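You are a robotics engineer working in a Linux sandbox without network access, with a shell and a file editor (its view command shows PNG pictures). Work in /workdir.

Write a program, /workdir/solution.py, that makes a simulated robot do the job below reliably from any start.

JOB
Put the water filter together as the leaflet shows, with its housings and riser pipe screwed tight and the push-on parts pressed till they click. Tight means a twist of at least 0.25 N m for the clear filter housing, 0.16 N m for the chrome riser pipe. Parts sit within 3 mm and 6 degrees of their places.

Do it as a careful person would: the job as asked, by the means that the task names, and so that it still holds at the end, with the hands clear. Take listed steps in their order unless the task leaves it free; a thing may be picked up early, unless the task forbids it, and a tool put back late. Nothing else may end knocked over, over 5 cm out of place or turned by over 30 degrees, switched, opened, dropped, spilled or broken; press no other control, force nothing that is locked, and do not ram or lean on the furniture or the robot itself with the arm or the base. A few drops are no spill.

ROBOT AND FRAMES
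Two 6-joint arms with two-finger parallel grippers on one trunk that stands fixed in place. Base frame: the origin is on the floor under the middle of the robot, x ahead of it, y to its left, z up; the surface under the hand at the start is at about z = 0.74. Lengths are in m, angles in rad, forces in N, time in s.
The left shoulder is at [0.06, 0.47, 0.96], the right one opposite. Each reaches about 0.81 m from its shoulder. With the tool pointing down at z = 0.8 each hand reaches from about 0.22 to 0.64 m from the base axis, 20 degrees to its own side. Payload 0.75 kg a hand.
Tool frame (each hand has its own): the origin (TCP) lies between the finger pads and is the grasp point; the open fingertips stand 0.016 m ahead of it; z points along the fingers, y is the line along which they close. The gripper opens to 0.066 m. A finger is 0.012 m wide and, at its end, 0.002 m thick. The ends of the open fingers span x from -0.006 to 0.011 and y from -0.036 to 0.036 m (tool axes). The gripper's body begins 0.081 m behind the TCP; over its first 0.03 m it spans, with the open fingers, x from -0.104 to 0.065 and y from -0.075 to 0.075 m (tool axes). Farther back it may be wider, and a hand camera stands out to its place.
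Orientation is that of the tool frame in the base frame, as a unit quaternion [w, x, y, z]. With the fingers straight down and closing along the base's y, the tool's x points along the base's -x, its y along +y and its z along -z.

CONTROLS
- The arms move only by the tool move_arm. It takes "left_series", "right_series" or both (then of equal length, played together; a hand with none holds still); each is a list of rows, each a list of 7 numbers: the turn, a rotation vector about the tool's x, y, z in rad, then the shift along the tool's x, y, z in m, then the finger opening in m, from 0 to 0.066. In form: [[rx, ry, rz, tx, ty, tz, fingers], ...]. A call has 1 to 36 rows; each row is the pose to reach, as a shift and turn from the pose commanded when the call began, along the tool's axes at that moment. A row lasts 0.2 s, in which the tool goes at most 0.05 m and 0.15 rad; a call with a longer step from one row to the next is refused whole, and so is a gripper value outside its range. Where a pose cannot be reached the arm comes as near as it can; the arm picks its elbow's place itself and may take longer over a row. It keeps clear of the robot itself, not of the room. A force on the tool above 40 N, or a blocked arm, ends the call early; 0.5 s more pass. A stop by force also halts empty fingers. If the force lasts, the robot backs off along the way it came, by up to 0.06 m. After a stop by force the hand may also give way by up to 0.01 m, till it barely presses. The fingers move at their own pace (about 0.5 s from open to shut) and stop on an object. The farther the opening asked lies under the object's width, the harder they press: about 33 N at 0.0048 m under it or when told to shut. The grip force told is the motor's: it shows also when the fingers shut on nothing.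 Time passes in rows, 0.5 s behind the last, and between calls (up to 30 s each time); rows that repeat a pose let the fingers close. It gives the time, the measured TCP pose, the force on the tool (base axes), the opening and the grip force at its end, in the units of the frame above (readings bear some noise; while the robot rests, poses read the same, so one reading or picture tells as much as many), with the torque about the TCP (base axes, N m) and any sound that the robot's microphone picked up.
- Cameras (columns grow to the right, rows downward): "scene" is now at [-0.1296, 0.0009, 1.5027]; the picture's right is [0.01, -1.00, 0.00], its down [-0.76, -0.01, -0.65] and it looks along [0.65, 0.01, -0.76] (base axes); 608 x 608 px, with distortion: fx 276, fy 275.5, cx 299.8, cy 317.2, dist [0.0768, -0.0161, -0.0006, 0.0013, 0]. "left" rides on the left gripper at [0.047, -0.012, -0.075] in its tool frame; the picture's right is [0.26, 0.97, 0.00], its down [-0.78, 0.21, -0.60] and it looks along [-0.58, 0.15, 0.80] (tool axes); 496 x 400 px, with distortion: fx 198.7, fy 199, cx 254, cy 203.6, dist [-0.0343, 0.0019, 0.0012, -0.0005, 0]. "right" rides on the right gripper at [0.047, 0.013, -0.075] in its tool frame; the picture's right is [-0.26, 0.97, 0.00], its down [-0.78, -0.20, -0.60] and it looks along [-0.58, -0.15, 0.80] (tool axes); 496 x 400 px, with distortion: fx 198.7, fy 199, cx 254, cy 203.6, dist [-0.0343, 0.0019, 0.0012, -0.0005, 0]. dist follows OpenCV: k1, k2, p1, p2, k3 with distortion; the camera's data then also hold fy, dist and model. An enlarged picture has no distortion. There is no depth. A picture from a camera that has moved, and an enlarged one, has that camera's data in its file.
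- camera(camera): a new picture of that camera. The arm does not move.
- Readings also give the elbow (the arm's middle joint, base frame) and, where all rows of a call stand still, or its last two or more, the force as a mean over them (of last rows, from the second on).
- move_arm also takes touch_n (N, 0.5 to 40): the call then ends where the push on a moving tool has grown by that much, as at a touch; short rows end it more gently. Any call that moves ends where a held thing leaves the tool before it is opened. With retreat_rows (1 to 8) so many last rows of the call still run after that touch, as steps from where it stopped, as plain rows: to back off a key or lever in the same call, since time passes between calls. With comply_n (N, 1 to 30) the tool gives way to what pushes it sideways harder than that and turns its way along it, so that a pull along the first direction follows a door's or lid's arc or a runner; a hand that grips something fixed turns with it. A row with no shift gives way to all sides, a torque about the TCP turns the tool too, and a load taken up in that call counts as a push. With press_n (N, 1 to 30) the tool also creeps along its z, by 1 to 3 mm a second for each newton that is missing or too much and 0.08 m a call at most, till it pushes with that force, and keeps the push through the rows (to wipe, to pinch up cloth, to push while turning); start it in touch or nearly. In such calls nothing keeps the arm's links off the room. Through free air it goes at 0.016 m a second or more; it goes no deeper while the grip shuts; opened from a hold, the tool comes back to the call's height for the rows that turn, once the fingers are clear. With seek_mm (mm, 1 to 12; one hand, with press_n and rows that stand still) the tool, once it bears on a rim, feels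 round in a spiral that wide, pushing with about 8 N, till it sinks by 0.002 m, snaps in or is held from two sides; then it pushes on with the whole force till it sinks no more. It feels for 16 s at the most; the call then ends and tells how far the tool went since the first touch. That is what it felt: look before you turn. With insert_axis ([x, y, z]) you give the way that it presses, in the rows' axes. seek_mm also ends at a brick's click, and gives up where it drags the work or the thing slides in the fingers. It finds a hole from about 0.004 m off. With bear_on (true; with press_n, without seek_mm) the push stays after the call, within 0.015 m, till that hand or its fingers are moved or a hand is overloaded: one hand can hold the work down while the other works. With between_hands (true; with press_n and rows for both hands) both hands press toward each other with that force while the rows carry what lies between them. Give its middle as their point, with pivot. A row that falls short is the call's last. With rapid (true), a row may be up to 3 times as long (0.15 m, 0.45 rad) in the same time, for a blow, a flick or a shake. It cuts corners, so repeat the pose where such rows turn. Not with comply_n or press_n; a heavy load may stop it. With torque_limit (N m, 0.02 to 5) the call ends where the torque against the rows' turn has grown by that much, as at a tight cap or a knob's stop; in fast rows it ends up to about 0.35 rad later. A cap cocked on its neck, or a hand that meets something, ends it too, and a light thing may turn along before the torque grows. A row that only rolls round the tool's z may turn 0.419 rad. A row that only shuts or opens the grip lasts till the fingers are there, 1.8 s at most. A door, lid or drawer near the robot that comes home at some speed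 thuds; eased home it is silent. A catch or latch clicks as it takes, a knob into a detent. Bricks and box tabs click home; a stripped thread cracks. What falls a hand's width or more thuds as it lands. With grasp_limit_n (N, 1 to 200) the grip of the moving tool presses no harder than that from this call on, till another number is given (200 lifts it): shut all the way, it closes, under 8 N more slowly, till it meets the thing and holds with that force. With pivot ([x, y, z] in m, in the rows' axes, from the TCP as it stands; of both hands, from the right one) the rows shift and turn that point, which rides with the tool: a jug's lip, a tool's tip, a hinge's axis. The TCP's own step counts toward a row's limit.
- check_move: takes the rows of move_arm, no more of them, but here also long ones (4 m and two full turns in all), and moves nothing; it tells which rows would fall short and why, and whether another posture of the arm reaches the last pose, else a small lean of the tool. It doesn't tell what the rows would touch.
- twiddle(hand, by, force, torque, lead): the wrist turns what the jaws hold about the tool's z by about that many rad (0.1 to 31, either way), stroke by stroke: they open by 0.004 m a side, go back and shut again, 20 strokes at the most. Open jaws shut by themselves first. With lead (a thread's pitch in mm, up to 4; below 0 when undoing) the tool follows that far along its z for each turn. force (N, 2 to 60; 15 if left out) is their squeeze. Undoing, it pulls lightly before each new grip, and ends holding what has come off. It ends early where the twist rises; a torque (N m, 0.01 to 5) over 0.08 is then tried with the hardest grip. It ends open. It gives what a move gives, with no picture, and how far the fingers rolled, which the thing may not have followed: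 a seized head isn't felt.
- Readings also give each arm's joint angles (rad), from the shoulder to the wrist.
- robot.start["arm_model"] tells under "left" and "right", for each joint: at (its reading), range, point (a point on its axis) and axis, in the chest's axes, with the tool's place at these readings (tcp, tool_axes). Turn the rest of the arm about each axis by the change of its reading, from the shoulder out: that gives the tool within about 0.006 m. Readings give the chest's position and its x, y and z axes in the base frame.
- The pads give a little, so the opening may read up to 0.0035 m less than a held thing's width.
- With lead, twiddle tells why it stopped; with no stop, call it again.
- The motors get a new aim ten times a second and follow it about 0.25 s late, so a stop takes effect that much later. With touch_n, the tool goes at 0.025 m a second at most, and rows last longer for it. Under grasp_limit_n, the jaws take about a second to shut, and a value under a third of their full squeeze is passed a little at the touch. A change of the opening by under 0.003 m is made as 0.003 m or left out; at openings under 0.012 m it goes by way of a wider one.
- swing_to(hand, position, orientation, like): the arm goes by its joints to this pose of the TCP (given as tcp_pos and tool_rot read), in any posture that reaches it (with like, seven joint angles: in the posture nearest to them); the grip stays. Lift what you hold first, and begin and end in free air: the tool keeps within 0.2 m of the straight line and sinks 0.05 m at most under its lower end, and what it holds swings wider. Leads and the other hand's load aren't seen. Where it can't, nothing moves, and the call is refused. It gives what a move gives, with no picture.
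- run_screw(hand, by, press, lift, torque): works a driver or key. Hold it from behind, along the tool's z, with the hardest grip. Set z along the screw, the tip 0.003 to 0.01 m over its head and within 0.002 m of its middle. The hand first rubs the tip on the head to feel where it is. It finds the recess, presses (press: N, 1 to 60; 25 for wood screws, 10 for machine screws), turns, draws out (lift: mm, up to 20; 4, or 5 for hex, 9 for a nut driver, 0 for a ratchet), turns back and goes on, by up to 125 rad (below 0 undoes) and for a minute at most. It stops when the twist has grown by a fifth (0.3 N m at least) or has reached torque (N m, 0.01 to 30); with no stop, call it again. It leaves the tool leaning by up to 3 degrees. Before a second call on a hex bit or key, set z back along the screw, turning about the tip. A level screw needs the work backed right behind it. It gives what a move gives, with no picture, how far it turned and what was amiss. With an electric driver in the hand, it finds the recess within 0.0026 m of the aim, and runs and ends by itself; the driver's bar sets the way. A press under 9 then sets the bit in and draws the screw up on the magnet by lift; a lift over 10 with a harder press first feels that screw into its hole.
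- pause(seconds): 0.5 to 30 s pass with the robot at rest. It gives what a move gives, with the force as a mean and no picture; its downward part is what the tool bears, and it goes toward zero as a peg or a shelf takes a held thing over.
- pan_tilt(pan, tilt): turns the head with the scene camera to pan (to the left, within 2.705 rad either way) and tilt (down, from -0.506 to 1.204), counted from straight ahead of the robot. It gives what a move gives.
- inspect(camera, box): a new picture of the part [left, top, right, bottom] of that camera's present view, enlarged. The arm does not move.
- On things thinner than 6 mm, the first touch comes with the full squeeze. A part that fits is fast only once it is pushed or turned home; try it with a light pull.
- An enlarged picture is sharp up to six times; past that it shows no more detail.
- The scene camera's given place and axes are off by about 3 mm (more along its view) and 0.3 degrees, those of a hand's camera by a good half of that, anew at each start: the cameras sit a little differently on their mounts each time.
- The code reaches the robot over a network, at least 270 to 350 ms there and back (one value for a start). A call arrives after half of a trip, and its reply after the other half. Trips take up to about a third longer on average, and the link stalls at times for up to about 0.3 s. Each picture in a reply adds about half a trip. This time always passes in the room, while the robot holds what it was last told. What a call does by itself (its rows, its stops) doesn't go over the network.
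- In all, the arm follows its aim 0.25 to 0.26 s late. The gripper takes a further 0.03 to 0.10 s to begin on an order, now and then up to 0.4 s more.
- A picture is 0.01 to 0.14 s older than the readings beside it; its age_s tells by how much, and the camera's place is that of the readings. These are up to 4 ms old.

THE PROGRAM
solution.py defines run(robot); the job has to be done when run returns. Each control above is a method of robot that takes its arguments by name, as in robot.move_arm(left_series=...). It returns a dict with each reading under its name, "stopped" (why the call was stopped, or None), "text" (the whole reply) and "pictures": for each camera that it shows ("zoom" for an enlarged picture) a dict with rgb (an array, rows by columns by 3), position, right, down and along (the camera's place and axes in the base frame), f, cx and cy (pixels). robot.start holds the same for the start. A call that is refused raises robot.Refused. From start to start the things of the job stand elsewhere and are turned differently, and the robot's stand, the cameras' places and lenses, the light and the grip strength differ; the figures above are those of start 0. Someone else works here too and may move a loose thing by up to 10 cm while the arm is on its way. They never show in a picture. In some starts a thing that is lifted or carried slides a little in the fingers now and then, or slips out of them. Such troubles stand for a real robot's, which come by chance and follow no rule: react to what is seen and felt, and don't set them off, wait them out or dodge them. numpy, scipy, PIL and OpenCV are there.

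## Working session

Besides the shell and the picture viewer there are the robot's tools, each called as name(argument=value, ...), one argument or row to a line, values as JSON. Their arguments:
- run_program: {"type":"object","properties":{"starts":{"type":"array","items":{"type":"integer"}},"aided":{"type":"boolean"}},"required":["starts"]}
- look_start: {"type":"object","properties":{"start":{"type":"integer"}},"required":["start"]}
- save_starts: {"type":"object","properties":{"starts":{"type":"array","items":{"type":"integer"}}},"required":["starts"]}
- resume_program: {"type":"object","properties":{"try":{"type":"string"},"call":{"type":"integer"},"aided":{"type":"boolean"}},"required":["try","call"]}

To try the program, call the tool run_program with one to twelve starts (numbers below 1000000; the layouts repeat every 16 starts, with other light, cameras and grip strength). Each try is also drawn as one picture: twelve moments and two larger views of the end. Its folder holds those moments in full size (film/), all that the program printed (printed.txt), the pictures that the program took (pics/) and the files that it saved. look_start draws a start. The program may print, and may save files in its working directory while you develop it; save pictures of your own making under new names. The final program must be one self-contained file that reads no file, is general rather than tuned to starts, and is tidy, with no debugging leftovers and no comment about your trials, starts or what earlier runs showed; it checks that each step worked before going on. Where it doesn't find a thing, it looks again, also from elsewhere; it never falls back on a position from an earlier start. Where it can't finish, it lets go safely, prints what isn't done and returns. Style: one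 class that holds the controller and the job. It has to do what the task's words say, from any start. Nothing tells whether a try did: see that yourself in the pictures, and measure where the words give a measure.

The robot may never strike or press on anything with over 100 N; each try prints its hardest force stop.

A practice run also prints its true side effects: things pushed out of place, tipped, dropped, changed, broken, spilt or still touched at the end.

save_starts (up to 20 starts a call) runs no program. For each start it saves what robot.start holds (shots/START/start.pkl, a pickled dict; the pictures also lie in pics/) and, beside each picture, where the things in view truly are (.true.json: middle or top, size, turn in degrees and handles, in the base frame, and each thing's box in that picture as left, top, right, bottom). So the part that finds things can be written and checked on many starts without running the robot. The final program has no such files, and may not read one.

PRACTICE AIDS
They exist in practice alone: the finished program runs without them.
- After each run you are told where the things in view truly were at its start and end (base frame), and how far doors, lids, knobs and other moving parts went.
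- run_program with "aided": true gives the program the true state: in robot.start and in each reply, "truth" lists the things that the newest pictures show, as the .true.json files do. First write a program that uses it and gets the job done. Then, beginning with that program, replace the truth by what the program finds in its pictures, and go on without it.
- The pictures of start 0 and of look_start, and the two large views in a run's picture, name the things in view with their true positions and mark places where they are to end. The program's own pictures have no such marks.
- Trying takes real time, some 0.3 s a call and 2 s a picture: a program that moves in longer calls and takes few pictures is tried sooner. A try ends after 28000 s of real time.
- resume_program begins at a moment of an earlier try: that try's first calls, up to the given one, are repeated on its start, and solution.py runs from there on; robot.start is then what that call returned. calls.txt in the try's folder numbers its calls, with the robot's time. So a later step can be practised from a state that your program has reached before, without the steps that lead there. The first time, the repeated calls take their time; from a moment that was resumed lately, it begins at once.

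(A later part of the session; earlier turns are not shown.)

```bash
cd /workdir && sed -n 1,480p prog/f_job.py
```

```text
class FilterJob:
    """Controller and job. A step that goes wrong raises RuntimeError; it is then cleared up and tried again."""

    def __init__(self, robot):
        self.robot, self.reading, self.snapped = robot, None, False
        self.lenses = {camera: as_view(picture) for camera, picture in robot.start["pictures"].items()}
        self.state, self.cov = np.zeros(len(DOUBT)), np.diag(DOUBT ** 2)
        self.arms = {hand: SimpleNamespace(q=None, command=None, bias=np.zeros(6), opening=WIDE, load=None, halted=False,
                                           unlucky=[], white=None) for hand in HANDS}
        self.note(robot.start)
        for hand, arm in self.arms.items():
            arm.mount = inv(forward(hand, arm.q)) @ self.lenses[hand].told
        self.steps = [[SimpleNamespace(**vars(step), part=None, turned=0, fast=False, done=False) for step in group]
                      for group in LEAFLET_STEPS]
        self.parts = [SimpleNamespace(kind=step.kind, shape=SHAPES[step.kind], pose=None, seat=None, last=None, missed=[])
                      for group in self.steps for step in group]
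        self.props, self.assembly, self.built_in, self.front, self.drags = [], BASE, [], DECK[0], 0

    # ------------------------------------------------------------ what is known

    def note(self, reading):
        self.reading = reading
        self.snapped |= "snap" in str(reading.get("heard"))
        for hand, arm in self.arms.items():
            q = np.delete(reading[hand + "_joint angles"], 2)
            J, miss = jacobian(hand, q)[3:], reading[hand + "_tcp_pos"] - forward(hand, q)[:3, 3]
            arm.q = q + J.T @ np.linalg.solve(J @ J.T + 0.035 * np.eye(3), miss)

    def base(self, state=None):
        x, y, turn = (self.state if state is None else state)[:3]
        return at(x, y, TABLE) @ rz(turn)

    def tool(self, hand, q=None, state=None):
        """Where the tool truly is at these joint readings."""
        error = (self.state if state is None else state)[SLOTS[hand]]
        return at(*error[12:]) @ forward(hand, (self.arms[hand].q if q is None else q) + error[:6])

    def joints(self, hand, T):
        """The joint readings at which the tool truly has the pose T."""
        error = self.state[SLOTS[hand]]
        return inverse(hand, at(*-error[12:]) @ T) - error[:6]

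    def camera_pose(self, view, state):
        error = state[SLOTS[view.camera]]
        if view.camera == "scene":
            return self.lenses["scene"].told @ nudge(error) @ inv(self.lenses["scene"].told) @ view.told
        return self.tool(view.camera, view.q, state) @ inv(forward(view.camera, view.q)) @ view.told @ nudge(error[6:12])

    def things(self, *without):
        """All that stands on the table, but for these parts (and the base, if BASE is among them)."""
        for part in self.parts:
            if part.seat is not None:
                part.pose = self.base() @ part.seat
        things = self.props + [SimpleNamespace(shape=BASE, pose=self.base())] + self.parts
        return [thing for thing in things
                if thing.pose is not None and not any(other is thing or other is thing.shape for other in without)]

    def loose(self, kind=None):
        return [part for part in self.parts if part.pose is not None and part.seat is None and kind in (None, part.kind)]

    # ------------------------------------------------------------ moving

    def resync(self, hand):
        """Makes the robot's aim known again, by sending the arm to where it is, or else a little higher."""
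        arm = self.arms[hand]
        for rise in (0, 0.015, 0.04):
            q = arm.q + np.linalg.pinv(jacobian(hand, arm.q), 0.02) @ [0, 0, 0, rise / 2, 0, rise]
            arm.command, arm.bias = q + slack(hand, q)[0], np.zeros(6)
            T = forward(hand, arm.command)
            with suppress(self.robot.Refused):
                return self.note(self.robot.swing_to(
                    hand=hand, position=T[:3, 3].tolist(), like=np.insert(arm.command, 2, 0).tolist(),
                    orientation=np.roll(Rotation.from_matrix(T[:3, :3]).as_quat(), 1).tolist()))
        raise RuntimeError(f"the {hand} arm is stuck")

    def drive(self, hand, commands, **options):
        """Plays joint commands as rows of tool poses."""
        arm, stops = self.arms[hand], np.array([self.arms[hand].command, *commands])
        if np.isnan(stops).any():
            raise RuntimeError(f"a pose is out of the {hand} arm's reach")
        counts = strides(forward(hand, stops)).astype(int) + 1
        rows = np.concatenate([np.linspace(a, b, count + 1)[1:] for a, b, count in zip(stops, stops[1:], counts)])
        for batch in np.array_split(rows, (len(rows) + 35) // 36):
            series = size_of(inv(forward(hand, arm.command)) @ forward(hand, batch))
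            self.note(self.robot.move_arm(**{hand + "_series": np.insert(series, 6, arm.opening, 1).tolist()}, **options))
            arm.command, stopped = batch[-1], self.reading["stopped"]
            arm.halted = bool(stopped)
            if stopped or "out of reach" in self.reading["text"]:
                self.resync(hand)
                raise RuntimeError(stopped or f"the {hand} arm fell short")

    def follow(self, hand, path, learn=0.0):
        """Takes the joints along a path, leading each by its sag, its friction and what earlier misses taught."""
        arm, commands = self.arms[hand], []
        sag, friction = slack(hand, arm.q)
        side = np.clip((arm.command - arm.q - sag - arm.bias) / friction, -1, 1)
        for before, q in zip([arm.q, *path], path):
            side = np.clip(side + (q - before) / 0.0006, -1, 1)
            sag, friction = slack(hand, q)
            commands.append(q + sag + arm.bias + side * friction)
        self.drive(hand, commands)
        arm.bias = np.clip(arm.bias + learn * (path[-1] - arm.q), -0.008, 0.008)

    def move(self, hand, T, step=0.015, learn=0.0):
        self.follow(hand, self.joints(hand, between(self.tool(hand), T, step)), learn)

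    def settle(self, hand, T, tolerance, tries=4, tip=np.zeros(3)):
        """Moves in free air until the readings agree with the pose, at this point of the tool's frame."""
        for _ in range(tries):
            miss = apply(self.tool(hand), tip) - apply(T, tip)
            if norm(miss * [1, 1, 0.5]) < tolerance and norm(size_of(inv(T) @ self.tool(hand))[:3]) < 20 * tolerance:
                break
            if abs(self.arms[hand].bias).max() > 0.0075:
                self.resync(hand)
            self.move(hand, T, learn=0.3)

    def pushing(self, hand, T, force):
        """The joint command with which the tool, held at the pose T, exerts this force."""
        q = self.joints(hand, T)
        J, (sag, friction) = jacobian(hand, q), slack(hand, q)
        side = np.clip(3 * np.linalg.solve(J, np.r_[0, 0, 0, unit(force)]), -1, 1)
        return q + sag + self.arms[hand].bias + side * friction + J[3:].T @ force / STIFFNESS

    def press(self, hand, T, newtons):
        command = self.pushing(hand, T, -newtons * UP)
        self.drive(hand, [*np.linspace(self.arms[hand].command, command, 5)[1:], command])

    def relax(self, hand):
        arm = self.arms[hand]
        self.drive(hand, np.linspace(arm.command, arm.q + slack(hand, arm.q)[0] + arm.bias, 3)[1:])

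    def grip(self, hand, opening, squeeze=200):
        self.arms[hand].opening = min(opening, WIDE)
        self.drive(hand, [self.arms[hand].command], grasp_limit_n=squeeze)

    def grips(self, hand, width):
        return max(width - 0.005, 0.0008) < self.reading[hand + "_opening"] < width + 0.003

    def backed(self, hand, tools, distance=STANDOFF):
        """Tool poses drawn back along the tool, or rather upward where that would straighten the wrist or meet the deck."""
        back = tools @ at(z=-STANDOFF)
        upward = ~(self.joints(hand, back)[..., 4] > 0.3) | (depth_in(ROBOT_RELIEF, apply(back, BODY)) > 0)
        return at(*np.moveaxis(distance * unit(3 * upward[..., None] * UP - tools[..., :3, 2]), -1, 0)) @ tools

    def close_in(self, hand, T):
        """Moves on to a grasp, but no deeper once the fingertips bear on what the part lies on."""
        self.move(hand, self.backed(hand, T, 0.009), 0.008)
        bearing_on = self.reading[hand + "_ft_force"][2] + 10
        for distance in (0.0045, 0.002, 0):
            if self.reading[hand + "_ft_force"][2] < bearing_on:
                self.move(hand, self.backed(hand, T, distance))

    def creep(self, hand, rise):
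        """Moves up or down with a light force, by about rise or till the tool gets no farther. Gives how far it got."""
        T, way, gone, gained = self.tool(hand), np.sign(rise), 0.0, np.inf
        while gone < abs(rise) and gained > 0.0015:
            self.press(hand, at(z=way * (gone + 0.003)) @ T, -3 * way)
            gained = way * (self.tool(hand) - T)[2, 3] - gone
            gone += gained
        return gone

    def let_go(self, hand, width):
        """Opens the fingers and draws them back."""
        self.relax(hand)
        self.grip(hand, width + PLAY)
        self.arms[hand].load = None
        self.move(hand, self.backed(hand, self.tool(hand)))

    def route(self, hand, goal):
        """Joint angles that lead up, across and down to the goal, over the things on the table."""
        arm = self.arms[hand]
        points = np.r_[BODY, fingers_at(max(arm.opening - PLAY, 0))[::5]]
        if arm.load:
            points = np.r_[points, apply(inv(arm.load.grasp), arm.load.part.shape.hull[::4])]
        heights = widened(relief(self.things()), 0.028)
        roomy, best = np.maximum(heights + 0.025, CRUISE), (np.inf, None)

        def rising(q, level):
            T = self.tool(hand, q)
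            ladder = self.joints(hand, at(z=np.arange(0.025, level - apply(T, points)[:, 2].min() + 0.02, 0.025)) @ T)
            return [q, *ladder[np.cumsum(strain(ladder)) < np.inf]]

        for level, arch in product((0, CRUISE, 0.89, 0.92, 0.95), (0, 0.12, 0.3)):
            up, down = rising(arm.q, level), rising(goal, level)
            share = np.linspace(0, 1, 40)[:, None]
            across = up[-1] + share * (down[-1] - up[-1]) - arch * np.sqrt(4 * share * (1 - share)) * np.eye(6)[1]
            tools = self.tool(hand, across)
            swept = np.concatenate([apply(tools, points), apply(links(hand, across)[1], FOREARM)], 1)
            depth = over(depth_in(roomy, swept)) + 10 * over(depth_in(heights, swept))
            cost = 1000 * depth[1:] @ norm(np.diff(swept[..., :2], axis=0)).max(1) + 0.08 * len(up + down) + 3 * arch
            if cost < best[0]:
                gone = np.r_[0, np.cumsum(strides(tools))]
                marks = np.linspace(0, gone[-1], int(gone[-1] * 1.15) + 3)[1:]
                best = (cost, [*up[1:], *np.transpose([np.interp(marks, gone, joint) for joint in across.T]), *down[-2::-1]])
        return np.array(best[1])

    def travel(self, hand, T, give_way=True):
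        goal, other = self.joints(hand, T), OTHER[hand]
        if np.isnan(goal).any():
            raise RuntimeError(f"a pose is out of the {hand} arm's reach")
        path = self.route(hand, goal)
        if give_way and norm(skeleton(hand, path)[:, :, None] - skeleton(other, self.arms[other].q)).min() < 0.13:
            self.park(other)
        self.arms[hand].bias = np.zeros(6)
        self.follow(hand, path)

    def park(self, hand):
        T = at(0.27, -0.6 * SIDE[hand], 1.1) @ aim(-0.3 * SIDE[hand], 0)
        if norm(self.tool(hand)[:3, 3] - T[:3, 3]) > 0.04:
            self.travel(hand, T, give_way=False)

    def effort(self, hand, tools, widths, maps, rise=0.0):
        """The cost of each tool pose, from which the arm must also be able to draw back, and to rise by so much."""
        q = self.joints(hand, tools)
        lean = np.arccos(np.clip(-tools[..., 2, 2], -1, 1))
        off_deck = (tools[..., 0, 3] > DECK[0] + 0.06) | (tools[..., 2, 3] > 0.9)
        cost = np.where((lean < 1.42) & off_deck, strain(q) + 2 * over(lean - 0.9), np.inf)
        for T in self.arms[hand].unlucky:
            cost += 1.2 * ((norm((tools - T)[..., :3, 3]) < 0.09) & (norm((tools - T)[..., :3, :3]).max(-1) < 0.35))
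        fine = cost < 8
        for others in [self.backed(hand, tools[fine])] + [at(z=rise) @ tools[fine]] * (rise > 0):
            cost[fine] += 0.3 * strain(self.joints(hand, others))
        fine = cost < 8
        cost[fine] += crowding(maps, hand, q[fine], tools[fine], np.broadcast_to(widths, cost.shape)[fine])
        return np.where(fine, cost, np.inf)

    # ------------------------------------------------------------ looking

    def present_view(self, camera):
        """A camera's lens at its present pose."""
        view = SimpleNamespace(**vars(self.lenses[camera]), camera=camera)
        if camera != "scene":
            view.q = self.arms[camera].q
            view.told = forward(camera, view.q) @ self.arms[camera].mount
        view.pose = self.camera_pose(view, self.state)
        return view

    def picture(self, camera, point, size):
        """An enlarged picture of so many metres round a point."""
        whole = self.present_view(camera)
        frame = np.array(whole.rgb.shape[1::-1])
        half = np.minimum(max(size / 2 * scale_at(whole, point), frame[0] / 12), frame / 2)
        middle = np.clip(project(whole, point), half, frame - half)
        box = np.r_[middle - half, middle + half].astype(int).tolist()
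        view = as_view(self.robot.inspect(camera=camera, box=box)["pictures"]["zoom"])
        view.camera, view.play = camera, 0.0015
        if camera in HANDS:
            view.q = self.arms[camera].q = inverse(camera, view.told @ inv(self.arms[camera].mount))
        view.pose = self.camera_pose(view, self.state)
        return view

    def screen(self, views, *without):
        """Tells the views what stands in their way."""
        heights, arms, loads = relief(self.things(*without)), [], []
        for hand, arm in self.arms.items():
            frames = links(hand, arm.q + self.state[SLOTS[hand]][:6])
            arms.append(((*frames[:3], self.tool(hand)), self.reading[hand + "_opening"]))
            if arm.load and not any(arm.load.part is other for other in without):
                loads.append(SimpleNamespace(shape=arm.load.part.shape, pose=self.tool(hand) @ inv(arm.load.grasp)))
        for view in views:
            view.hides = blocker(view.pose[:3, 3], heights, arms, loads)
        return views

    def sight(self, view):
        """Finds the base in a picture, and learns from it where the base, the camera and its arm truly are."""
        self.cov += np.diag(DRIFT ** 2)
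        view.pose, view.play, view.on_base, base = self.camera_pose(view, self.state), 1e-5, None, self.base()
        self.screen([view], BASE, *self.built_in)
        centre = apply(base, self.assembly.centre)
        H = np.transpose([size_of(about(-centre, view.pose @ inv(self.camera_pose(view, state)) @ self.base(state) @ inv(base)))
                          for state in self.state + 1e-6 * np.eye(len(DOUBT))]) / 1e-6
        spread = H @ self.cov @ H.T
        found = track([view], self.assembly, base, 3 * spread + resting_prior(0.001, 0.001, 0.003, 0.003))
        if found.quality < 0.27 or found.count < 25:
            return False
        total = spread + 4 * found.cov + resting_prior(0.0002, 0.0002, 0.001, 0.001)
        total *= max(1.0, found.offset @ inv(total) @ found.offset / 25)
        gain = self.cov @ H.T @ inv(total)
        self.state, self.cov = self.state + gain @ found.offset, self.cov - gain @ total @ gain.T
        view.on_base = inv(found.pose) @ view.pose
        return True

    def views_of_seat(self, point, size):
        """Pictures from all the cameras that face a point of the base, each placed by the base that it shows."""
        views = [self.picture(camera, point, size) for camera in ("scene", *HANDS)
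                 if camera == "scene" or self.faces(camera, point, 0)]
        if not any([self.sight(view) for view in views]):
            raise RuntimeError("the base isn't where it was")
        for view in views:
            placed = view.on_base is not None
            view.pose = self.base() @ view.on_base if placed else self.camera_pose(view, self.state)
            view.play = 0.00015 if placed else 0.0015
        return views

    def faces(self, hand, point, border):
        view = self.present_view(hand)
        u, v = project(view, point) / view.rgb.shape[1::-1]
        return 0 < apply(inv(view.pose), point)[2] < 0.55 and border < u < 1 - border and border < v < 1 - 7 * border

    def look(self, hand, point, distance, turns=(-0.5, 0, 0.5), leans=(0.3, 0.6, 0.9), rolls=(0, PI)):
        """Points a hand's camera at a point, from the easiest of these directions that has a free view."""
        arm, maps = self.arms[hand], obstacles(self.things())
        turn, lean, roll, farther = grid(turns, leans, rolls, (1, 1.2, 1.45, 1.8)).T
        spot = apply(arm.mount, distance * farther[:, None] * unit(np.array([0, -0.55, 1])))
        tools = at(*point) @ aim(bearing(point - SHOULDER[hand]) + turn, lean, roll) @ at(*-spot.T)
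        cost = self.effort(hand, tools, WIDE, maps) + 3 * farther + 100 * over(0.9 - apply(tools, FINGERS)[..., 2].min(1))
        scene = unit(self.lenses["scene"].told[:3, 3] - point)
        for k in np.flatnonzero(cost < np.inf):
            eye, q = apply(tools[k], arm.mount[:3, 3]), self.joints(hand, tools[k])
            cost[k] += 3 * blocker(eye, maps[6], [], [])(point[None] + 0.045 * unit(eye - point))[0]
            cost[k] += 0.2 * abs(q - arm.q).max() + 30 * over(0.11 - norm(np.cross(skeleton(hand, q) - point, scene)).min())
        if cost.min() < np.inf:
            arm.opening = WIDE
            self.travel(hand, tools[cost.argmin()])
        return cost.min() < np.inf

    def calibrate(self, hand):
        """Learns the errors of an arm and of its camera, and how white looks to it, from pictures of the base."""
        centre, whites = apply(self.base(), 0.04 * UP), []
        for turn, lean, roll in ((0, 0.3, 0), (0.7, 0.7, 0), (0.5, 0.6, 1.3), (-0.5, 0.6, -1.3), (-0.7, 0.7, 0), (0, 0.8, 2.5)):
            if self.look(hand, centre, 0.2, (turn, turn / 2), (lean, lean + 0.2), (roll,)):
                view = self.picture(hand, centre, 0.6)
                if self.sight(view):
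                    whites.append(white_in(view.rgb) / np.median(view.rgb))
        self.park(hand)
        if len(whites) < 3:
            raise RuntimeError(f"the {hand} hand's camera didn't find the base")
        self.arms[hand].white = np.median(whites, 0)

    # ------------------------------------------------------------ finding things

    def paints_of(self, view):
        """A picture's paints on the free part of the table."""
        if view.camera == "scene":
            paints = paints_in(view.rgb, white_in(view.rgb))
        else:
            rows, columns = view.rgb.shape[:2]
            points = on_level(view, grid(np.linspace(0, rows, 60), np.linspace(0, columns, 60))[:, ::-1], TABLE + 0.03)
            free = (points[:, 0] > self.front - 0.02) & (abs(points[:, :2]) < [0.92, 0.66]).all(1) & ~view.hides(points)
            free = cv2.resize(cv2.erode(np.uint8(free.reshape(60, 60)), np.ones((3, 3))), (columns, rows))
            paints = paints_in(view.rgb, self.arms[view.camera].white * np.median(view.rgb))
            paints = {name: paint * free for name, paint in paints.items()}
        for thing in self.things(GREEN_BOARD, BEIGE_BOARD):
            strike_out(view, paints, thing.shape, thing.pose)
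        return paints

    def survey_table(self):
        """Finds the table's edge, the leaflet, the base and the boards. Gives the plan view that shows them."""
        for hand in HANDS:
            self.park(hand)
        plan = plan_view([self.picture("scene", np.array([x, y, TABLE]), size) for x, y, size in TILES])
        paints = paints_in(plan.rgb, white_in(plan.rgb))
        rows = np.flatnonzero(paints["wood"].mean(1) > 80).max() - 22
        plan.rgb, plan.camera, paints = plan.rgb[:rows], "scene", {name: paint[:rows] for name, paint in paints.items()}
        self.front, self.props = on_level(plan, np.array([0, rows]), TABLE)[0], []
        for thing in (LEAFLET, GREEN_BOARD, BEIGE_BOARD):
            score, T = locate_large(plan, paints, thing, 0.6)
            if score > 0.9:
                self.props.append(SimpleNamespace(shape=thing, pose=T))
                strike_out(plan, paints, thing, T)
        if not self.state.any() or not self.sight(self.picture("scene", self.base()[:3, 3], 0.4)):
            paints = paints_in(plan.rgb, white_in(plan.rgb))
            score, T = locate_large(plan, paints, self.assembly, PI)
            if score < 1.2:
                raise RuntimeError("the base isn't found")
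            self.shift_base(T, 0.01)
            self.sight(self.picture("scene", T[:3, 3], 0.4))
        return plan

    def shift_base(self, T, doubt):
        self.state[:3] = *T[:2, 3], bearing(T[:3, 0])
        self.doubt_base(doubt)

    def doubt_base(self, shift):
        self.cov[:3, :3] += np.diag([shift, shift, 5 * shift]) ** 2

    def examine(self, part, view, paints, seed, closely):
        """Looks with a second camera at a place where a part's paint shows, and fits the part to both pictures."""
        point = on_level(view, seed, TABLE + 0.03)
        camera = nearest_hand(point) if view.camera == "scene" else "scene"
        if camera in HANDS and closely:
            self.look(camera, point, 0.22, turns=(-0.9, 0.9))
        elif camera in HANDS and (not self.faces(camera, point, 0.08)
                                  or self.screen([self.present_view(camera)])[0].hides(point[None])):
            self.look(camera, point, 0.33)
        second = self.screen([self.picture(camera, point, 2 * part.shape.radius + 0.1)])
        score, T = locate([view] + second, paints, part.kind, seed, relief(self.things()))
        refuted = sum(T is not None and norm(apply(T, part.shape.centre) - place) < 0.012 for place in part.missed)
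        return SimpleNamespace(score=score, rank=score - 0.3 * refuted, pose=T, seed=seed)

    def find(self, part, view, paints):
        """Looks for a part at the patches of its paint in the view, and where it was last seen."""
        finds = []
        for seed in patches(view, paints, part.shape, 4) + ([] if part.last is None else [project(view, part.last)]):
            if in_frame(view, seed) and all(find.rank < SURE for find in finds):
                finds.append(self.examine(part, view, paints, seed, False))
        if finds and all(find.rank < SURE for find in finds):
            finds.append(self.examine(part, view, paints, max(finds, key=lambda find: find.rank).seed, True))
        finds = [find for find in finds if find.score > PLAUSIBLE]
        if finds:
            part.pose = max(finds, key=lambda find: find.rank).pose
            strike_out(view, paints, part.shape, part.pose)

    def survey(self, plan):
        """Checks the loose parts that are known, and looks for the others: from above, then from the hands."""
        for part in self.loose():
            found = track(self.screen([plan], part), part.shape, part.pose, resting_prior(0.002, 0.001, 0.01, 0.03))
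            if found.quality < 0.3:
                part.pose, part.last = None, apply(part.pose, part.shape.centre)
        plan.hides, paints = None, self.paints_of(plan)
        missing = sorted((part for part in self.parts if part.pose is None), key=lambda part: list(SHAPES).index(part.kind))
        for part in missing:
            self.find(part, plan, paints)
        for hand, (x, y) in product(HANDS, ((0.45, 0), (0.42, 0.3), (0.65, 0.2), (0.3, 0.1))):
            missing, point = [part for part in missing if part.pose is None], np.array([x, -y * SIDE[hand], TABLE])
            if missing and self.look(hand, point, 0.33, leans=(0.2, 0.5)):
                view = self.screen([self.picture(hand, point, 0.5)])[0]
                paints = self.paints_of(view)
                for part in missing:
                    self.find(part, view, paints)

    # ------------------------------------------------------------ planning

    def grasp_costs(self, kind, T, maps, rise=0.05, hands=HANDS):
        """For each hand, the cost of each grasp on a part at the pose T, from where it is also to rise."""
        poses, widths, _ = grasps(kind)
        return {hand: self.effort(hand, T @ poses, widths[:, None], maps, rise) for hand in hands}

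    def seat_costs(self, step, maps):
        z = step.rest if step.strokes else max(step.seat, step.rest - 0.003) if step.shoulder else step.rest
        return self.grasp_costs(step.kind, self.base() @ at(step.x, 0, z), maps, step.stops[0] + 0.02 - z)

    def rests(self, part, maps, hands):
        """Ways to put a part down on free, level places within easy reach of these hands: (pose, how risky).

        It may roll or topple, and close to the deck no hand gets at it any more.
        """
        places = grid(np.arange(max(self.front + 0.02, DECK[0] + 0.11), 0.7, 0.015), np.arange(-0.5, 0.5, 0.015), [0])
        places[:, 2] = maps[-2][cells(places)]
        level = np.isclose(maps[2], TABLE) | (abs(maps[2] - TABLE - 0.008) < 0.0015)
        room = np.minimum(*[cv2.distanceTransform(np.uint8(area), cv2.DIST_L2, 5)[cells(places)] * CELL + spare
                            for area, spare in ((level, 0.015), (maps[2] < TABLE + 0.013, 0))])
        cost = np.where(room > 0.03, -2 * np.minimum(room - part.shape.radius, 0.07), np.inf)
        far = np.max([norm(places[:, :2] - SHOULDER[hand][:2]) for hand in hands], 0)
        brink = over(max(self.front + 0.06, DECK[0] + 0.16) - places[:, 0])
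        cost += abs(far - 0.4) + 5 * over(far - 0.68) + 2 * brink
        for _ in range(9):
            if cost.min() == np.inf:
                return
            spot, risk = places[cost.argmin()], 30 * brink[cost.argmin()]
            cost[norm(places - spot) < 0.06] = np.inf
            for turn, span, _ in RESTS[part.kind]:
                for T in at(*spot) @ rz(np.arange(0, max(span, 0.1), PI / 6)) @ laid(part.shape, turn):
                    points = apply(T, part.shape.hull)
                    if depth_in(maps[6], points) < 0.0015 and points[:, 0].min() > self.front - 0.005:
                        yield T, risk + round(1 - turn[2, 2]) * (4 if part.kind == "knob" else 1)

    def plan(self, step, part, detour, margin=14, without=()):
        """The best way to take a part to its seat, with the gripper's body a margin (mm) off other things.

        A detour may first put the part down once or twice, to grip it anew.
        """
        kind, maps = part.kind, obstacles(self.things(part, *without))
        maps[14] = maps[margin]
        places, plans = self.seat_costs(step, maps), []
        flips = [np.eye(4)] + [at(z=0.08) @ rx(PI)] * (HOLDS[kind] is CARTRIDGE_HOLDS)
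        for T in part.pose @ np.array(flips):
            picks = self.grasp_costs(kind, T, maps)
            plans.append(SimpleNamespace(**best_pair(kind, picks, places), start=T, rest=None))
            hands = {min(HANDS, key=lambda hand: costs[hand].min()) for costs in (picks, places)}
            if not detour or min(picks[hand].min() for hand in HANDS) == np.inf:
                continue
            rests = [(rest, risk, self.grasp_costs(kind, rest, maps, hands=hands))
                     for rest, risk in self.rests(part, maps, hands)]
            goals = places
            for _ in range(2 * bool(rests)):
                onward = []
                for rest, risk, there in rests:
```

```bash
cd /workdir && sed -n 480,760p prog/f_job.py
```

```text
                for rest, risk, there in rests:
                    first, remaining = best_pair(kind, picks, there), best_pair(kind, there, goals)["cost"] + 1 + risk
                    first["cost"] += remaining
                    plans.append(SimpleNamespace(**first, start=T, rest=rest))
                    onward.append({hand: there[hand] + remaining + 2 for hand in hands})
                goals = {hand: np.min([costs[hand] for costs in onward], 0) for hand in hands}
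        best = min(plans, key=lambda plan: plan.cost)
        best.step, best.part = step, part
        return best

    def plan_aside(self, part):
        """The best way to move a part to a free place."""
        maps, plans = obstacles(self.things(part)), [SimpleNamespace(cost=np.inf)]
        picks = self.grasp_costs(part.kind, part.pose, maps)
        hands = [min(HANDS, key=lambda hand: picks[hand].min())]
        for rest, risk in self.rests(part, maps, hands):
            pair = best_pair(part.kind, picks, self.grasp_costs(part.kind, rest, maps, hands=hands))
            plans.append(SimpleNamespace(**{**pair, "cost": pair["cost"] + risk}, part=part, start=part.pose, rest=rest))
        return min(plans, key=lambda plan: plan.cost)

    def make_room(self, plan):
        """This plan, or one that first moves a neighbour of its part aside, if that makes it much easier."""
        plans, points = [plan], apply(plan.part.pose, plan.part.shape.hull)
        for other in self.loose():
            if other is not plan.part and norm(apply(other.pose, other.shape.hull)[:, None] - points).min() < 0.06:
                eased = self.plan(plan.step, plan.part, True, without=[other]).cost + 3
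                if eased < plan.cost:
                    plans.append(self.plan_aside(other))
                    plans[-1].cost += eased
        return min(plans, key=lambda plan: plan.cost)

    def next_plan(self, steps):
        """The best move for any of these steps; seats far from the hand go first, so that it needn't reach over others."""
        def order(plan):
            return plan.cost - 15 * norm(apply(self.base(), np.array([plan.step.x, 0, 0])) - SHOULDER[plan.hand])

        plans = [self.plan(step, part, False) for step in steps for part in self.loose(step.kind)]
        if not plans:
            raise RuntimeError(f"the {steps[0].kind} isn't found")
        best = min(plans, key=order)
        for bearable, margin in ((6, 14), (100, 6), (100, 2)):
            if min(plan.cost for plan in plans + [best]) > bearable:
                plans = [self.plan(steps[0], part, True, margin) for part in self.loose(steps[0].kind)] + plans
                best = min(plans, key=order)
                best = self.make_room(best) if best.cost > 8 else best
        if best.cost == np.inf:
            raise RuntimeError(f"no grasp takes the {best.part.kind} to its seat")
        return best

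    # ------------------------------------------------------------ handling

    def take(self, plan):
        """Picks the part up. Gives False if it lies too far from where the plan expects it."""
        hand, part, arm = plan.hand, plan.part, self.arms[plan.hand]
        arm.opening = min(plan.width + PLAY, WIDE)
        self.travel(hand, self.backed(hand, plan.start @ plan.grasp))
        centre = apply(plan.start, part.shape.centre)
        views = self.screen([self.picture(camera, centre, 2 * part.shape.radius + 0.07) for camera in (hand, "scene")], part)
        views[0].play = 0.0003
        found = track(views, part.shape, plan.start, resting_prior(0.007, 0.003, 0.05, 0.1))
        if found.quality < 0.27 - 0.02 * min(len(part.missed), 3):
            part.pose, part.last, part.missed = None, centre, part.missed + [centre]
            raise RuntimeError(f"the {part.kind} isn't where it was")
        part.pose, T = found.pose, found.pose @ plan.grasp
        if norm(found.offset[3:]) > 0.012 or norm(found.offset[:3]) > 0.25:
            return False
        self.settle(hand, self.backed(hand, T, 0.03), 0.0012)
        self.close_in(hand, T)
        self.grip(hand, 0)
        grasp = inv(part.pose) @ self.tool(hand)
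        grasp = grasp @ at(y=(inv(grasp) @ plan.grasp)[1, 3])
        arm.load, part.pose, part.last = SimpleNamespace(part=part, grasp=grasp, width=plan.width), None, centre
        if self.grips(hand, plan.width):
            self.move(hand, at(z=0.04) @ self.tool(hand), 0.01)
        if not self.grips(hand, plan.width):
            raise RuntimeError(f"the {part.kind} isn't in the fingers")
        return True

    def measure_load(self, hand, views, slip):
        """Finds how the part sits in the fingers: about slip off, or else slid or swung. Gives whether it was made out."""
        load, tool = self.arms[hand].load, self.tool(hand)
        T = tool @ inv(load.grasp)
        load.part.last = apply(T, load.part.shape.centre)
        if not self.grips(hand, load.width):
            raise RuntimeError(f"the {load.part.kind} has left the fingers")
        spread = np.kron(np.eye(2), tool[:3, :3])
        spread[3:, :3] = np.cross(tool[:3, :3].T, load.part.last - tool[:3, 3]).T
        spread *= np.array([0.01, 0.01, 0.01, 0.001, 0.001, 0.001]) + slip * np.array([4, 25, 4, 1, 0.25, 1])
        pads = apply(inv(load.grasp), load.grasp[2, 3] * UP)
        guesses = [at(z=-slid) @ T for slid in (0, 0.012, 0.024, -0.012, 0.036) if abs(slid) < 0.8 * load.part.shape.radius]
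        guesses += [tool @ about(pads, ry(sense * swing)) @ inv(load.grasp) for swing, sense in grid(SWINGS, (-1, 1))]
        views, fits = self.screen(views, load.part), []
        for guess in guesses:
            if all(worth < 0.3 for worth, _ in fits):
                found = track(views, load.part.shape, guess, spread @ spread.T)
                fits.append((found.quality - 0.1 * bool(fits), found))
        worth, found = max(fits, key=lambda fit: fit[0])
        if worth < 0.22:
            return False
        load.grasp = inv(found.pose) @ tool
        if found.pose[:3, 2] @ T[:3, 2] < np.cos(SWINGS[1]):
            raise RuntimeError(f"the {load.part.kind} has swung round in the fingers")
        return True

    def put_down(self, hand, rest):
        """Lowers the held part to a resting pose: by sight if it can be made out, and in the end by touch."""
        load = self.arms[hand].load
        self.travel(hand, at(z=0.03) @ rest @ load.grasp)
        centre = apply(at(z=0.03) @ rest, load.part.shape.centre)
        if self.measure_load(hand, [self.picture(camera, centre, 0.16) for camera in (hand, "scene")], 0.004):
            self.settle(hand, at(z=0.012) @ rest @ load.grasp, 0.0015)
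            self.move(hand, rest @ load.grasp, 0.004)
        self.creep(hand, TABLE - 0.01 - self.tool(hand)[2, 3])
        load.part.pose = rest
        self.let_go(hand, load.width)

    def insert(self, hand, step, spin):
        """Brings the held part over its seat, lines it up by sight and lowers it."""
        load, slip = self.arms[hand].load, 0.004
        inward = unit((SHOULDER[hand] - apply(self.base(), np.array([step.x, 0, 0]))) * [1, 1, 0])

        def seat(z, lead=0.0):
            return at(*lead * inward) @ self.base() @ at(step.x, 0, z) @ rz(spin)

        def hover(z, tolerance, tries, lead=0.0):
            self.settle(hand, seat(z, lead) @ load.grasp, tolerance, tries, inv(load.grasp)[:3, 3])

        self.look(OTHER[hand], seat(step.stops[-1])[:3, 3], 0.36, leans=(0.7, 1.0))
        self.travel(hand, seat(step.stops[0] + 0.018) @ load.grasp)
        heights = [step.stops[0] + 0.018] + [stop + 0.007 for stop in step.stops]
        for lead in step.lead * np.resize([1, 1.7, 0], 7):
            for z in heights + heights[-1:] * 2:
                hover(z, 0.002, 2)
                views, before = self.views_of_seat(seat(z)[:3, 3], 0.2), load.grasp
                if not self.measure_load(hand, views, slip):
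                    raise RuntimeError(f"the {step.kind} can't be made out in the fingers")
                change, slip = size_of(before @ inv(load.grasp)), 0.001
                if z == heights[-1] and norm(change[3:]) < 0.001 and norm(change[:2]) < 0.03:
                    break
                hover(z, 0.002, 2)
            hover(step.stops[-1] + 0.003, 0.0009, 5, lead)
            if self.lower(hand, step, seat(0, lead)):
                load.part.seat = at(step.x, 0, step.rest) @ rz(spin)
                return
            self.move(hand, at(z=0.008) @ self.tool(hand), 0.004)
            heights, slip = heights[-1:], 0.002
        raise RuntimeError(f"the {step.kind} doesn't go on its seat")

    def lower(self, hand, step, seat):
        """Lowers the held part the last bit, and presses it if it is a push fit. Gives whether it went in."""
        grasp = self.arms[hand].load.grasp
        self.snapped = False
        self.move(hand, at(z=step.rest) @ seat @ grasp, 0.003)
        if step.kind == "ring":
            return True
        for newtons in (4, 9, 14, 19, 22) if step.shoulder else (3, 7):
            self.press(hand, at(z=step.seat if step.shoulder else step.rest) @ seat @ grasp, newtons)
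            height = (self.tool(hand) @ inv(grasp))[2, 3] - TABLE - step.rest
            if self.snapped or (height < 0.0025 and not step.shoulder) or (height > 0.003 and newtons > 5):
                break
        self.relax(hand)
        self.doubt_base(0.0007)
        step.fast = self.snapped and bool(step.shoulder)
        return step.fast or height <= 0.003

    def push_home(self, step):
        """Presses a push-on part with the fingertips on its shoulder."""
        (z, width), part = step.shoulder, step.part
        maps, options = obstacles(self.things(part)), []
        for hand, lean, roll in product(HANDS, LEANS[:6], (0, PI)):
            grasp = rz(AZIMUTHS) @ hold(z + 0.003 * np.sin(lean), lean, roll, 0.016) @ at(-0.002 * np.cos(roll) * (lean > 0))
            tools = part.pose @ grasp
            cost = self.effort(hand, tools, width, maps) + 2 * lean
            options.append((cost.min(), hand, tools[cost.argmin()]))
        cost, hand, T = min(options, key=lambda option: option[0])
        if cost == np.inf:
            raise RuntimeError(f"no hand reaches the {part.kind} to press it")
        self.arms[hand].opening, self.snapped = width + PLAY if width else 0, False
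        self.travel(hand, self.backed(hand, T))
        self.views_of_seat(part.pose[:3, 3], 0.2)
        self.settle(hand, at(z=0.004) @ T @ at(z=-0.02 * bool(width)), 0.001)
        self.settle(hand, at(z=0.004) @ T, 0.001, 2)
        self.grip(hand, 0)
        self.move(hand, T, 0.002)
        for newtons in (10, 18, 24, 29, 33):
            if not self.snapped:
                self.press(hand, at(z=-0.002) @ T, newtons)
        self.relax(hand)
        self.doubt_base(0.002)
        step.fast = self.snapped
        self.grip(hand, width + PLAY if width else 0)
        self.move(hand, at(z=0.004) @ self.tool(hand), 0.004)
        self.move(hand, self.backed(hand, self.tool(hand)))

    def plan_strokes(self, part, how):
        """The best way to turn a fitted part: hand, grasp, the heading where a stroke begins, and its length."""
        maps, options = obstacles(self.things(part)), []
        foot = at(*part.pose[:3, 3])
        for hand, lean, roll in product(HANDS, LEANS[:7], (0, PI)):
            grasp = hold(how.z, lean, roll, how.reach)
            if in_gripper(apply(inv(grasp), part.shape.hull), how.width + 0.003, 0.001 * (how.width > 0.02)).any():
                continue
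            headings = bearing(foot[:3, 3] - SHOULDER[hand]) + np.arange(-27, 28) * 0.1
            tools = foot @ rz(headings) @ grasp
            costs = self.effort(hand, tools, how.width, maps)
            costs[1:][abs(np.diff(self.joints(hand, tools), axis=0)).max(1) > 0.3] = np.inf
            cost, first, last = best_stretch(costs, (3, 5, 7, 10, 14, 18, 24, 32, 44))
            options.append((cost + lean, hand, grasp, headings[last], headings[last] - headings[first]))
        cost, *best = min(options, key=lambda option: option[0])
        if cost == np.inf:
            raise RuntimeError(f"no hand has room to turn the {part.kind}")
        return best

    def twist(self, hand):
        """The clockwise torque about the vertical that the hand exerts, from the part of it along the tool."""
        along = self.tool(hand)[:3, 2]
        return (along @ self.reading[hand + "_moment"] + 0.03) / along[2]

    def reach_round(self, part, how):
        """Puts open fingers round a fitted part. Gives the hand, its pose for each angle turned, and a stroke's length."""
        hand, grasp, start, longest = self.plan_strokes(part, how)

        def tools(turned):
            return at(*apply(self.base(), part.seat[:3, 3])) @ rz(start - turned) @ grasp

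        self.arms[hand].opening = min(how.width + PLAY + 0.004, WIDE)
        self.travel(hand, self.backed(hand, tools(0)))
        self.views_of_seat(part.pose[:3, 3], 0.2)
        self.doubt_base(0.003)
        self.settle(hand, self.backed(hand, tools(0), 0.035), 0.002)
        self.move(hand, tools(0), 0.01)
        return hand, tools, longest

    def rethread(self, step):
        """Tries a threaded part with a light pull. One that has dropped past its thread comes up, and is set on anew."""
        part, how, depth = step.part, step.strokes[0], step.rest - step.seat
        part.seat[2, 3] = step.seat
        hand, tools, _ = self.reach_round(part, how)
        self.settle(hand, tools(0), 0.001, 3)
        self.grip(hand, 0)
        gripped = self.tool(hand)
        if self.grips(hand, how.width) and self.creep(hand, depth + 0.001) > 0.6 * depth:
            self.press(hand, at(z=depth) @ gripped, 3)
            step.turned = 0
        part.seat[2, 3] = step.seat if step.turned else step.rest
        self.let_go(hand, how.width)

    def turn(self, step, how, angle):
        """Turns a fitted part clockwise, stroke by stroke, by angle or till it is tight. Gives whether it is."""
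        part, peaks = step.part, [0]
        hand, tools, longest = self.reach_round(part, how)
        opening = self.arms[hand].opening
        while True:
            if len(peaks) % 4 == 0:
                self.sight(self.picture("scene", self.base()[:3, 3], 0.36))
                self.doubt_base(0.002)
            self.settle(hand, tools(0), 0.0015, 2)
            self.grip(hand, 0, how.squeeze)
            if not self.grips(hand, how.width):
                raise RuntimeError(f"the {part.kind} isn't between the fingers")
            span = min(angle, longest)
            arc = np.linspace(0, span, int(span / 0.1) + 2)
            peaks.append(0)
            for piece in np.array_split(arc[1:], len(arc) // 2 if how.tight else 1):
                self.follow(hand, self.joints(hand, at(z=-step.pitch * piece / 2 / PI) @ tools(piece)))
                peaks[-1] = max(peaks[-1], self.twist(hand) / how.tight) if how.tight else 0
                if peaks[-1] > BEYOND_DOUBT:
                    break
            angle, step.turned = angle - piece[-1] * (peaks[-1] <= 1), step.turned + piece[-1]
            part.seat = part.seat @ rz(-piece[-1])
            part.seat[2, 3] = max(part.seat[2, 3] - step.pitch * piece[-1] / 2 / PI, step.seat)
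            tight = sum(peak > BEYOND_DOUBT for peak in peaks[-6:]) == 3 or min(peaks[-7:]) > 1
            if tight or angle < 0.02:
                self.let_go(hand, how.width)
                return tight
            self.relax(hand)
            self.grip(hand, opening)
            self.follow(hand, self.joints(hand, tools(arc[arc < piece[-1]][::-1])), learn=0.3)

    def seat_of(self, step, z):
        """Where a part is on the base, if it is on its seat with its foot near the height z. Else None."""
```

```bash
cd /workdir && sed -n 760,990p prog/f_job.py
```

```text
        """Where a part is on the base, if it is on its seat with its foot near the height z. Else None."""
        part = step.part
        part.seat[2, 3] = z
        for hand in (None, nearest_hand(apply(self.base(), part.seat[:3, 3]))):
            point = apply(self.base() @ part.seat, part.shape.centre / 2)
            if hand:
                self.look(hand, point, 0.2, leans=(0.6, 0.9))
            views = self.screen(self.views_of_seat(point, 0.2), part)
            found = track(views, part.shape, self.base() @ part.seat, resting_prior(0.0015, 0.003, 0.03, 0.15))
            seat = inv(self.base()) @ found.pose
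            if found.quality > 0.25 and norm(seat[:2, 3] - [step.x, 0]) < 0.0028 and seat[2, 2] > np.cos(0.09):
                return seat
        return None

    def check(self, step, z):
        seat = self.seat_of(step, z)
        if seat is None:
            raise RuntimeError(f"the {step.kind} isn't on its seat")
        return seat

    def screw(self, step):
        coarse, fine = step.strokes
        if not step.turned and self.check(step, step.rest)[2, 3] < step.rest - 0.004:
            self.rethread(step)
        if coarse.angle - step.turned > 0.3:
            self.turn(step, coarse, coarse.angle - step.turned)
        step.fast = self.turn(step, fine, fine.angle)
        if not step.fast:
            self.rethread(step)
            raise RuntimeError(f"the {step.kind} doesn't get tight")

    def secure(self, step):
        """Screws or presses a part that has been put on, and checks that it is home."""
        part = step.part
        if step.strokes and not step.fast:
            self.screw(step)
        if step.shoulder and not step.fast:
            self.check(step, step.rest)
            self.push_home(step)
        seat = self.check(step, step.seat)
        if abs(seat[2, 3] - step.seat) > (0.004 if step.fast else 0.002):
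            raise RuntimeError(f"the {part.kind} isn't home")
        if part.kind == "spout" and abs(bearing(seat[:3, 0])) > 0.1:
            print("The spout has clicked on askew, and can't be turned any more.")
        if step.strokes:
            self.built_in.append(part)
            self.assembly = shape(*self.assembly.pieces, *[moved(piece, part.seat) for piece in part.shape.pieces])
        step.done = True

    # ------------------------------------------------------------ bringing the base within reach

    def reach_cost(self, bases):
        """How hard it is to get the parts to their seats with the base at each of these poses."""
        cost = np.zeros(len(bases))
        for step in sum(self.steps, []):
            where, far = apply(bases, np.array([[step.x, 0, 0]]))[:, 0, :2], {}
            for hand in HANDS:
                way = where - SHOULDER[hand][:2]
                aside = abs(wrap(bearing(way) - bearing(where - bases[:, :2, 3])))
                far[hand] = (over(norm(way) - np.minimum(step.reach, step.behind + 0.16 * aside)) / 0.015) ** 2
            hands = [nearest_hand(part.pose[:3, 3]) for part in self.loose(step.kind)] or HANDS
            cost += np.mean([np.minimum(far[hand], far[OTHER[hand]] + 0.6) for hand in hands], 0)
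        return cost

    def plan_drag(self):
        """The first of up to three pivots about the base's ends that are worth making: end, angle, hand and grasp."""
        taken = widened(relief(self.things(BASE)), 0.008) > TABLE + 0.002
        taken[:cells(np.array([self.front + 0.005, 0]))[0]] = True
        rim = BASE.hull[(abs(BASE.hull[:, :2]) > [0.153, 0.041]).any(1)][::2]
        states, options, now = [(0, 0, self.base(), None)], [], self.reach_cost(self.base()[None])[0]
        for _ in range(3 * (now > 3)):
            following = []
            for (_, paid, T, first), end, sense in product(states, (-1, 1), (-1, 1)):
                angles = sense * 0.06 * np.arange(11)
                poses = T @ about(np.array([-end * PIVOT_X, 0, 0]), rz(angles))
                boss = apply(poses, np.array([[end * BOSS_X[2], 0, 0]]))[:, 0, :2]
                within_reach = np.max([np.cumprod(norm(boss - SHOULDER[hand][:2]) < 0.735) for hand in HANDS], 0)
                overlap = taken[cells(apply(poses, rim))].sum(1)
                possible = np.flatnonzero(within_reach * np.cumprod(overlap <= overlap[0]))[2:]
                following += [(paid + 2.5 + 3 * abs(angle) + left, paid + 2.5 + 3 * abs(angle), U, first or (end, angle))
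                              for angle, U, left in zip(angles[possible], poses[possible], self.reach_cost(poses[possible]))]
            states = sorted(following, key=lambda state: state[0])[:40]
            options += [(cost, first) for cost, _, _, first in states if cost < now]
        for first in dict.fromkeys(first for _, first in sorted(options)):
            cost, hand, grasp = self.plan_boss_grip(*first)
            if cost < np.inf:
                return (*first, hand, grasp)
        return None

    def plan_boss_grip(self, end, angle):
        """The cost, the hand and the grasp, in the base's frame, for pulling one end round by its boss."""
        maps, options = obstacles(self.things(BASE)), []
        own = widened(relief([SimpleNamespace(shape=BASE, pose=self.base())]), 0.014)
        turned = self.base() @ about(np.array([-end * PIVOT_X, 0, 0]), rz(angle))
        for hand, lean, roll in product(HANDS, (0.4, 0.6, 0.7, 0.8, 0.9, 1.0), (0, PI)):
            grasp = at(end * BOSS_X[2]) @ rz(AZIMUTHS) @ hold(0.0395, lean, roll, 0.0104)
            cost = 3 * abs(np.sin(AZIMUTHS)) + sum(self.effort(hand, T @ grasp, BOSS_WIDTH, maps) for T in (self.base(), turned))
            cost[depth_in(own, apply(self.base() @ grasp, BODY)) > -0.006] = np.inf
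            options.append((cost.min(), hand, grasp[cost.argmin()]))
        return min(options, key=lambda option: option[0])

    def drag(self, end, angle, hand, grasp):
        """Pivots the base about one end, pulling no harder than it takes."""
        pivot, boss, before = np.array([-end * PIVOT_X, 0, 0]), np.array([end * BOSS_X[2], 0, 0]), self.base()
        self.arms[hand].opening = BOSS_WIDTH + PLAY + 0.004
        self.travel(hand, self.backed(hand, before @ grasp))
        self.views_of_seat(apply(before, boss), 0.25)
        before, turned, newtons = self.base(), 0.0, 7.0
        self.settle(hand, self.backed(hand, before @ grasp, 0.025), 0.001)
        self.move(hand, before @ grasp, 0.008)
        self.grip(hand, 0)
        try:
            while abs(turned) < abs(angle) - 0.015 and newtons < 20 and self.grips(hand, BOSS_WIDTH):
                T = before @ about(pivot, rz(turned + 0.03 * np.sign(angle)))
                command = self.pushing(hand, T @ grasp, newtons * end * np.sign(angle) * T[:3, 1] + 3 * UP)
                self.drive(hand, np.linspace(self.arms[hand].command, command, 4)[1:])
                now = bearing(end * (apply(inv(before) @ self.tool(hand) @ inv(grasp), boss) - pivot))
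                newtons, turned = newtons + np.clip(1.5 - 50 * abs(now - turned), -1.5, 1.5), now
        finally:
            self.shift_base(before @ about(pivot, rz(turned)), 0.006)
            self.let_go(hand, BOSS_WIDTH + 0.004)
        self.views_of_seat(self.base()[:3, 3], 0.4)

    # ------------------------------------------------------------ the job

    def advance(self, steps):
        """Makes one move toward these steps."""
        drag = self.plan_drag() if self.drags < 9 and all(part.seat is None for part in self.parts) else None
        if drag:
            self.drags += 1
            return self.drag(*drag)
        for step in steps:
            if step.part:
                return self.secure(step)
        plan = self.next_plan(steps)
        if not self.take(plan):
            return
        if plan.rest is not None:
            return self.put_down(plan.hand, plan.rest @ rz(plan.spin))
        self.insert(plan.hand, plan.step, plan.spin)
        plan.step.part = plan.part
        self.let_go(plan.hand, plan.width)
        self.secure(plan.step)

    def free_hands(self):
        """Puts down what is held and draws the fingers off what they grip."""
        for hand, arm in self.arms.items():
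            if arm.load and self.grips(hand, arm.load.width) and not arm.halted:
                self.set_aside(hand)
            elif arm.load or arm.opening == 0:
                self.let_go(hand, max(self.reading[hand + "_opening"], arm.load.width if arm.load else 0))

    def review(self, step):
        """Counts a part that was put on as loose again, if it hasn't stayed on its seat or its thread hasn't taken."""
        part = step.part
        if step.fast or (step.strokes and 0 < step.turned < step.strokes[0].angle):
            return
        seat = self.seat_of(step, part.seat[2, 3])
        if step.turned:
            stays = seat is None or seat[2, 3] < step.rest - 0.002
        else:
            stays = seat is not None and seat[2, 3] < (step.rest if step.strokes or step.shoulder else step.seat) + 0.002
        if stays:
            return
        part.pose, part.last = None if seat is None else self.base() @ seat, apply(self.base() @ part.seat, part.shape.centre)
        part.seat, step.part, step.turned = None, None, 0

    def recover(self):
        """After a mishap: gets the hands clear and finds out where things are."""
        self.free_hands()
        self.doubt_base(0.003)
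        plan = self.survey_table()
        for step in sum(self.steps, []):
            if step.part and not step.done:
                self.review(step)
        self.survey(plan)

    def set_aside(self, hand):
        """Puts the held part down on a free place."""
        load, maps, options = self.arms[hand].load, obstacles(self.things()), []
        for rest, risk in self.rests(load.part, maps, [hand]):
            spun = rest @ rz(AZIMUTHS if load.part.kind != "spout" else np.zeros(1))
            cost = self.effort(hand, spun @ load.grasp, load.width, maps) + risk
            options.append((cost.min(), spun[cost.argmin()]))
        self.put_down(hand, min(options, key=lambda option: option[0])[1])

    def prepare(self):
        for hand in HANDS:
            self.resync(hand)
        self.survey_table()
        for hand in HANDS:
            self.calibrate(hand)
        self.survey(self.survey_table())

    def run(self):
        mishaps, ready, lost = 0, False, False
        for _ in range(MOST_MOVES):
            steps = next(([step for step in group if not step.done] for group in self.steps
                          if not all(step.done for step in group)), None)
            if steps is None or mishaps == MOST_MISHAPS:
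                break
            try:
                if not ready:
                    self.prepare()
                    ready = True
                elif lost:
                    self.recover()
                lost = False
                self.advance(steps)
            except (RuntimeError, self.robot.Refused) as mishap:
                print(f"Trying again: {mishap}.")
                mishaps, lost = mishaps + 1, True
                for hand, arm in self.arms.items():
                    arm.unlucky.append(self.tool(hand))
        self.finish()

    def finish(self):
        try:
            self.free_hands()
            for hand in HANDS:
                self.park(hand)
        except (RuntimeError, self.robot.Refused) as mishap:
            print(f"Could not get the hands clear: {mishap}.")
        undone = [step.kind for step in sum(self.steps, []) if not step.done]
        print("Not fitted: " + ", ".join(undone) + "." if undone else "The water filter is assembled.")


def run(robot):
    FilterJob(robot).run()
```

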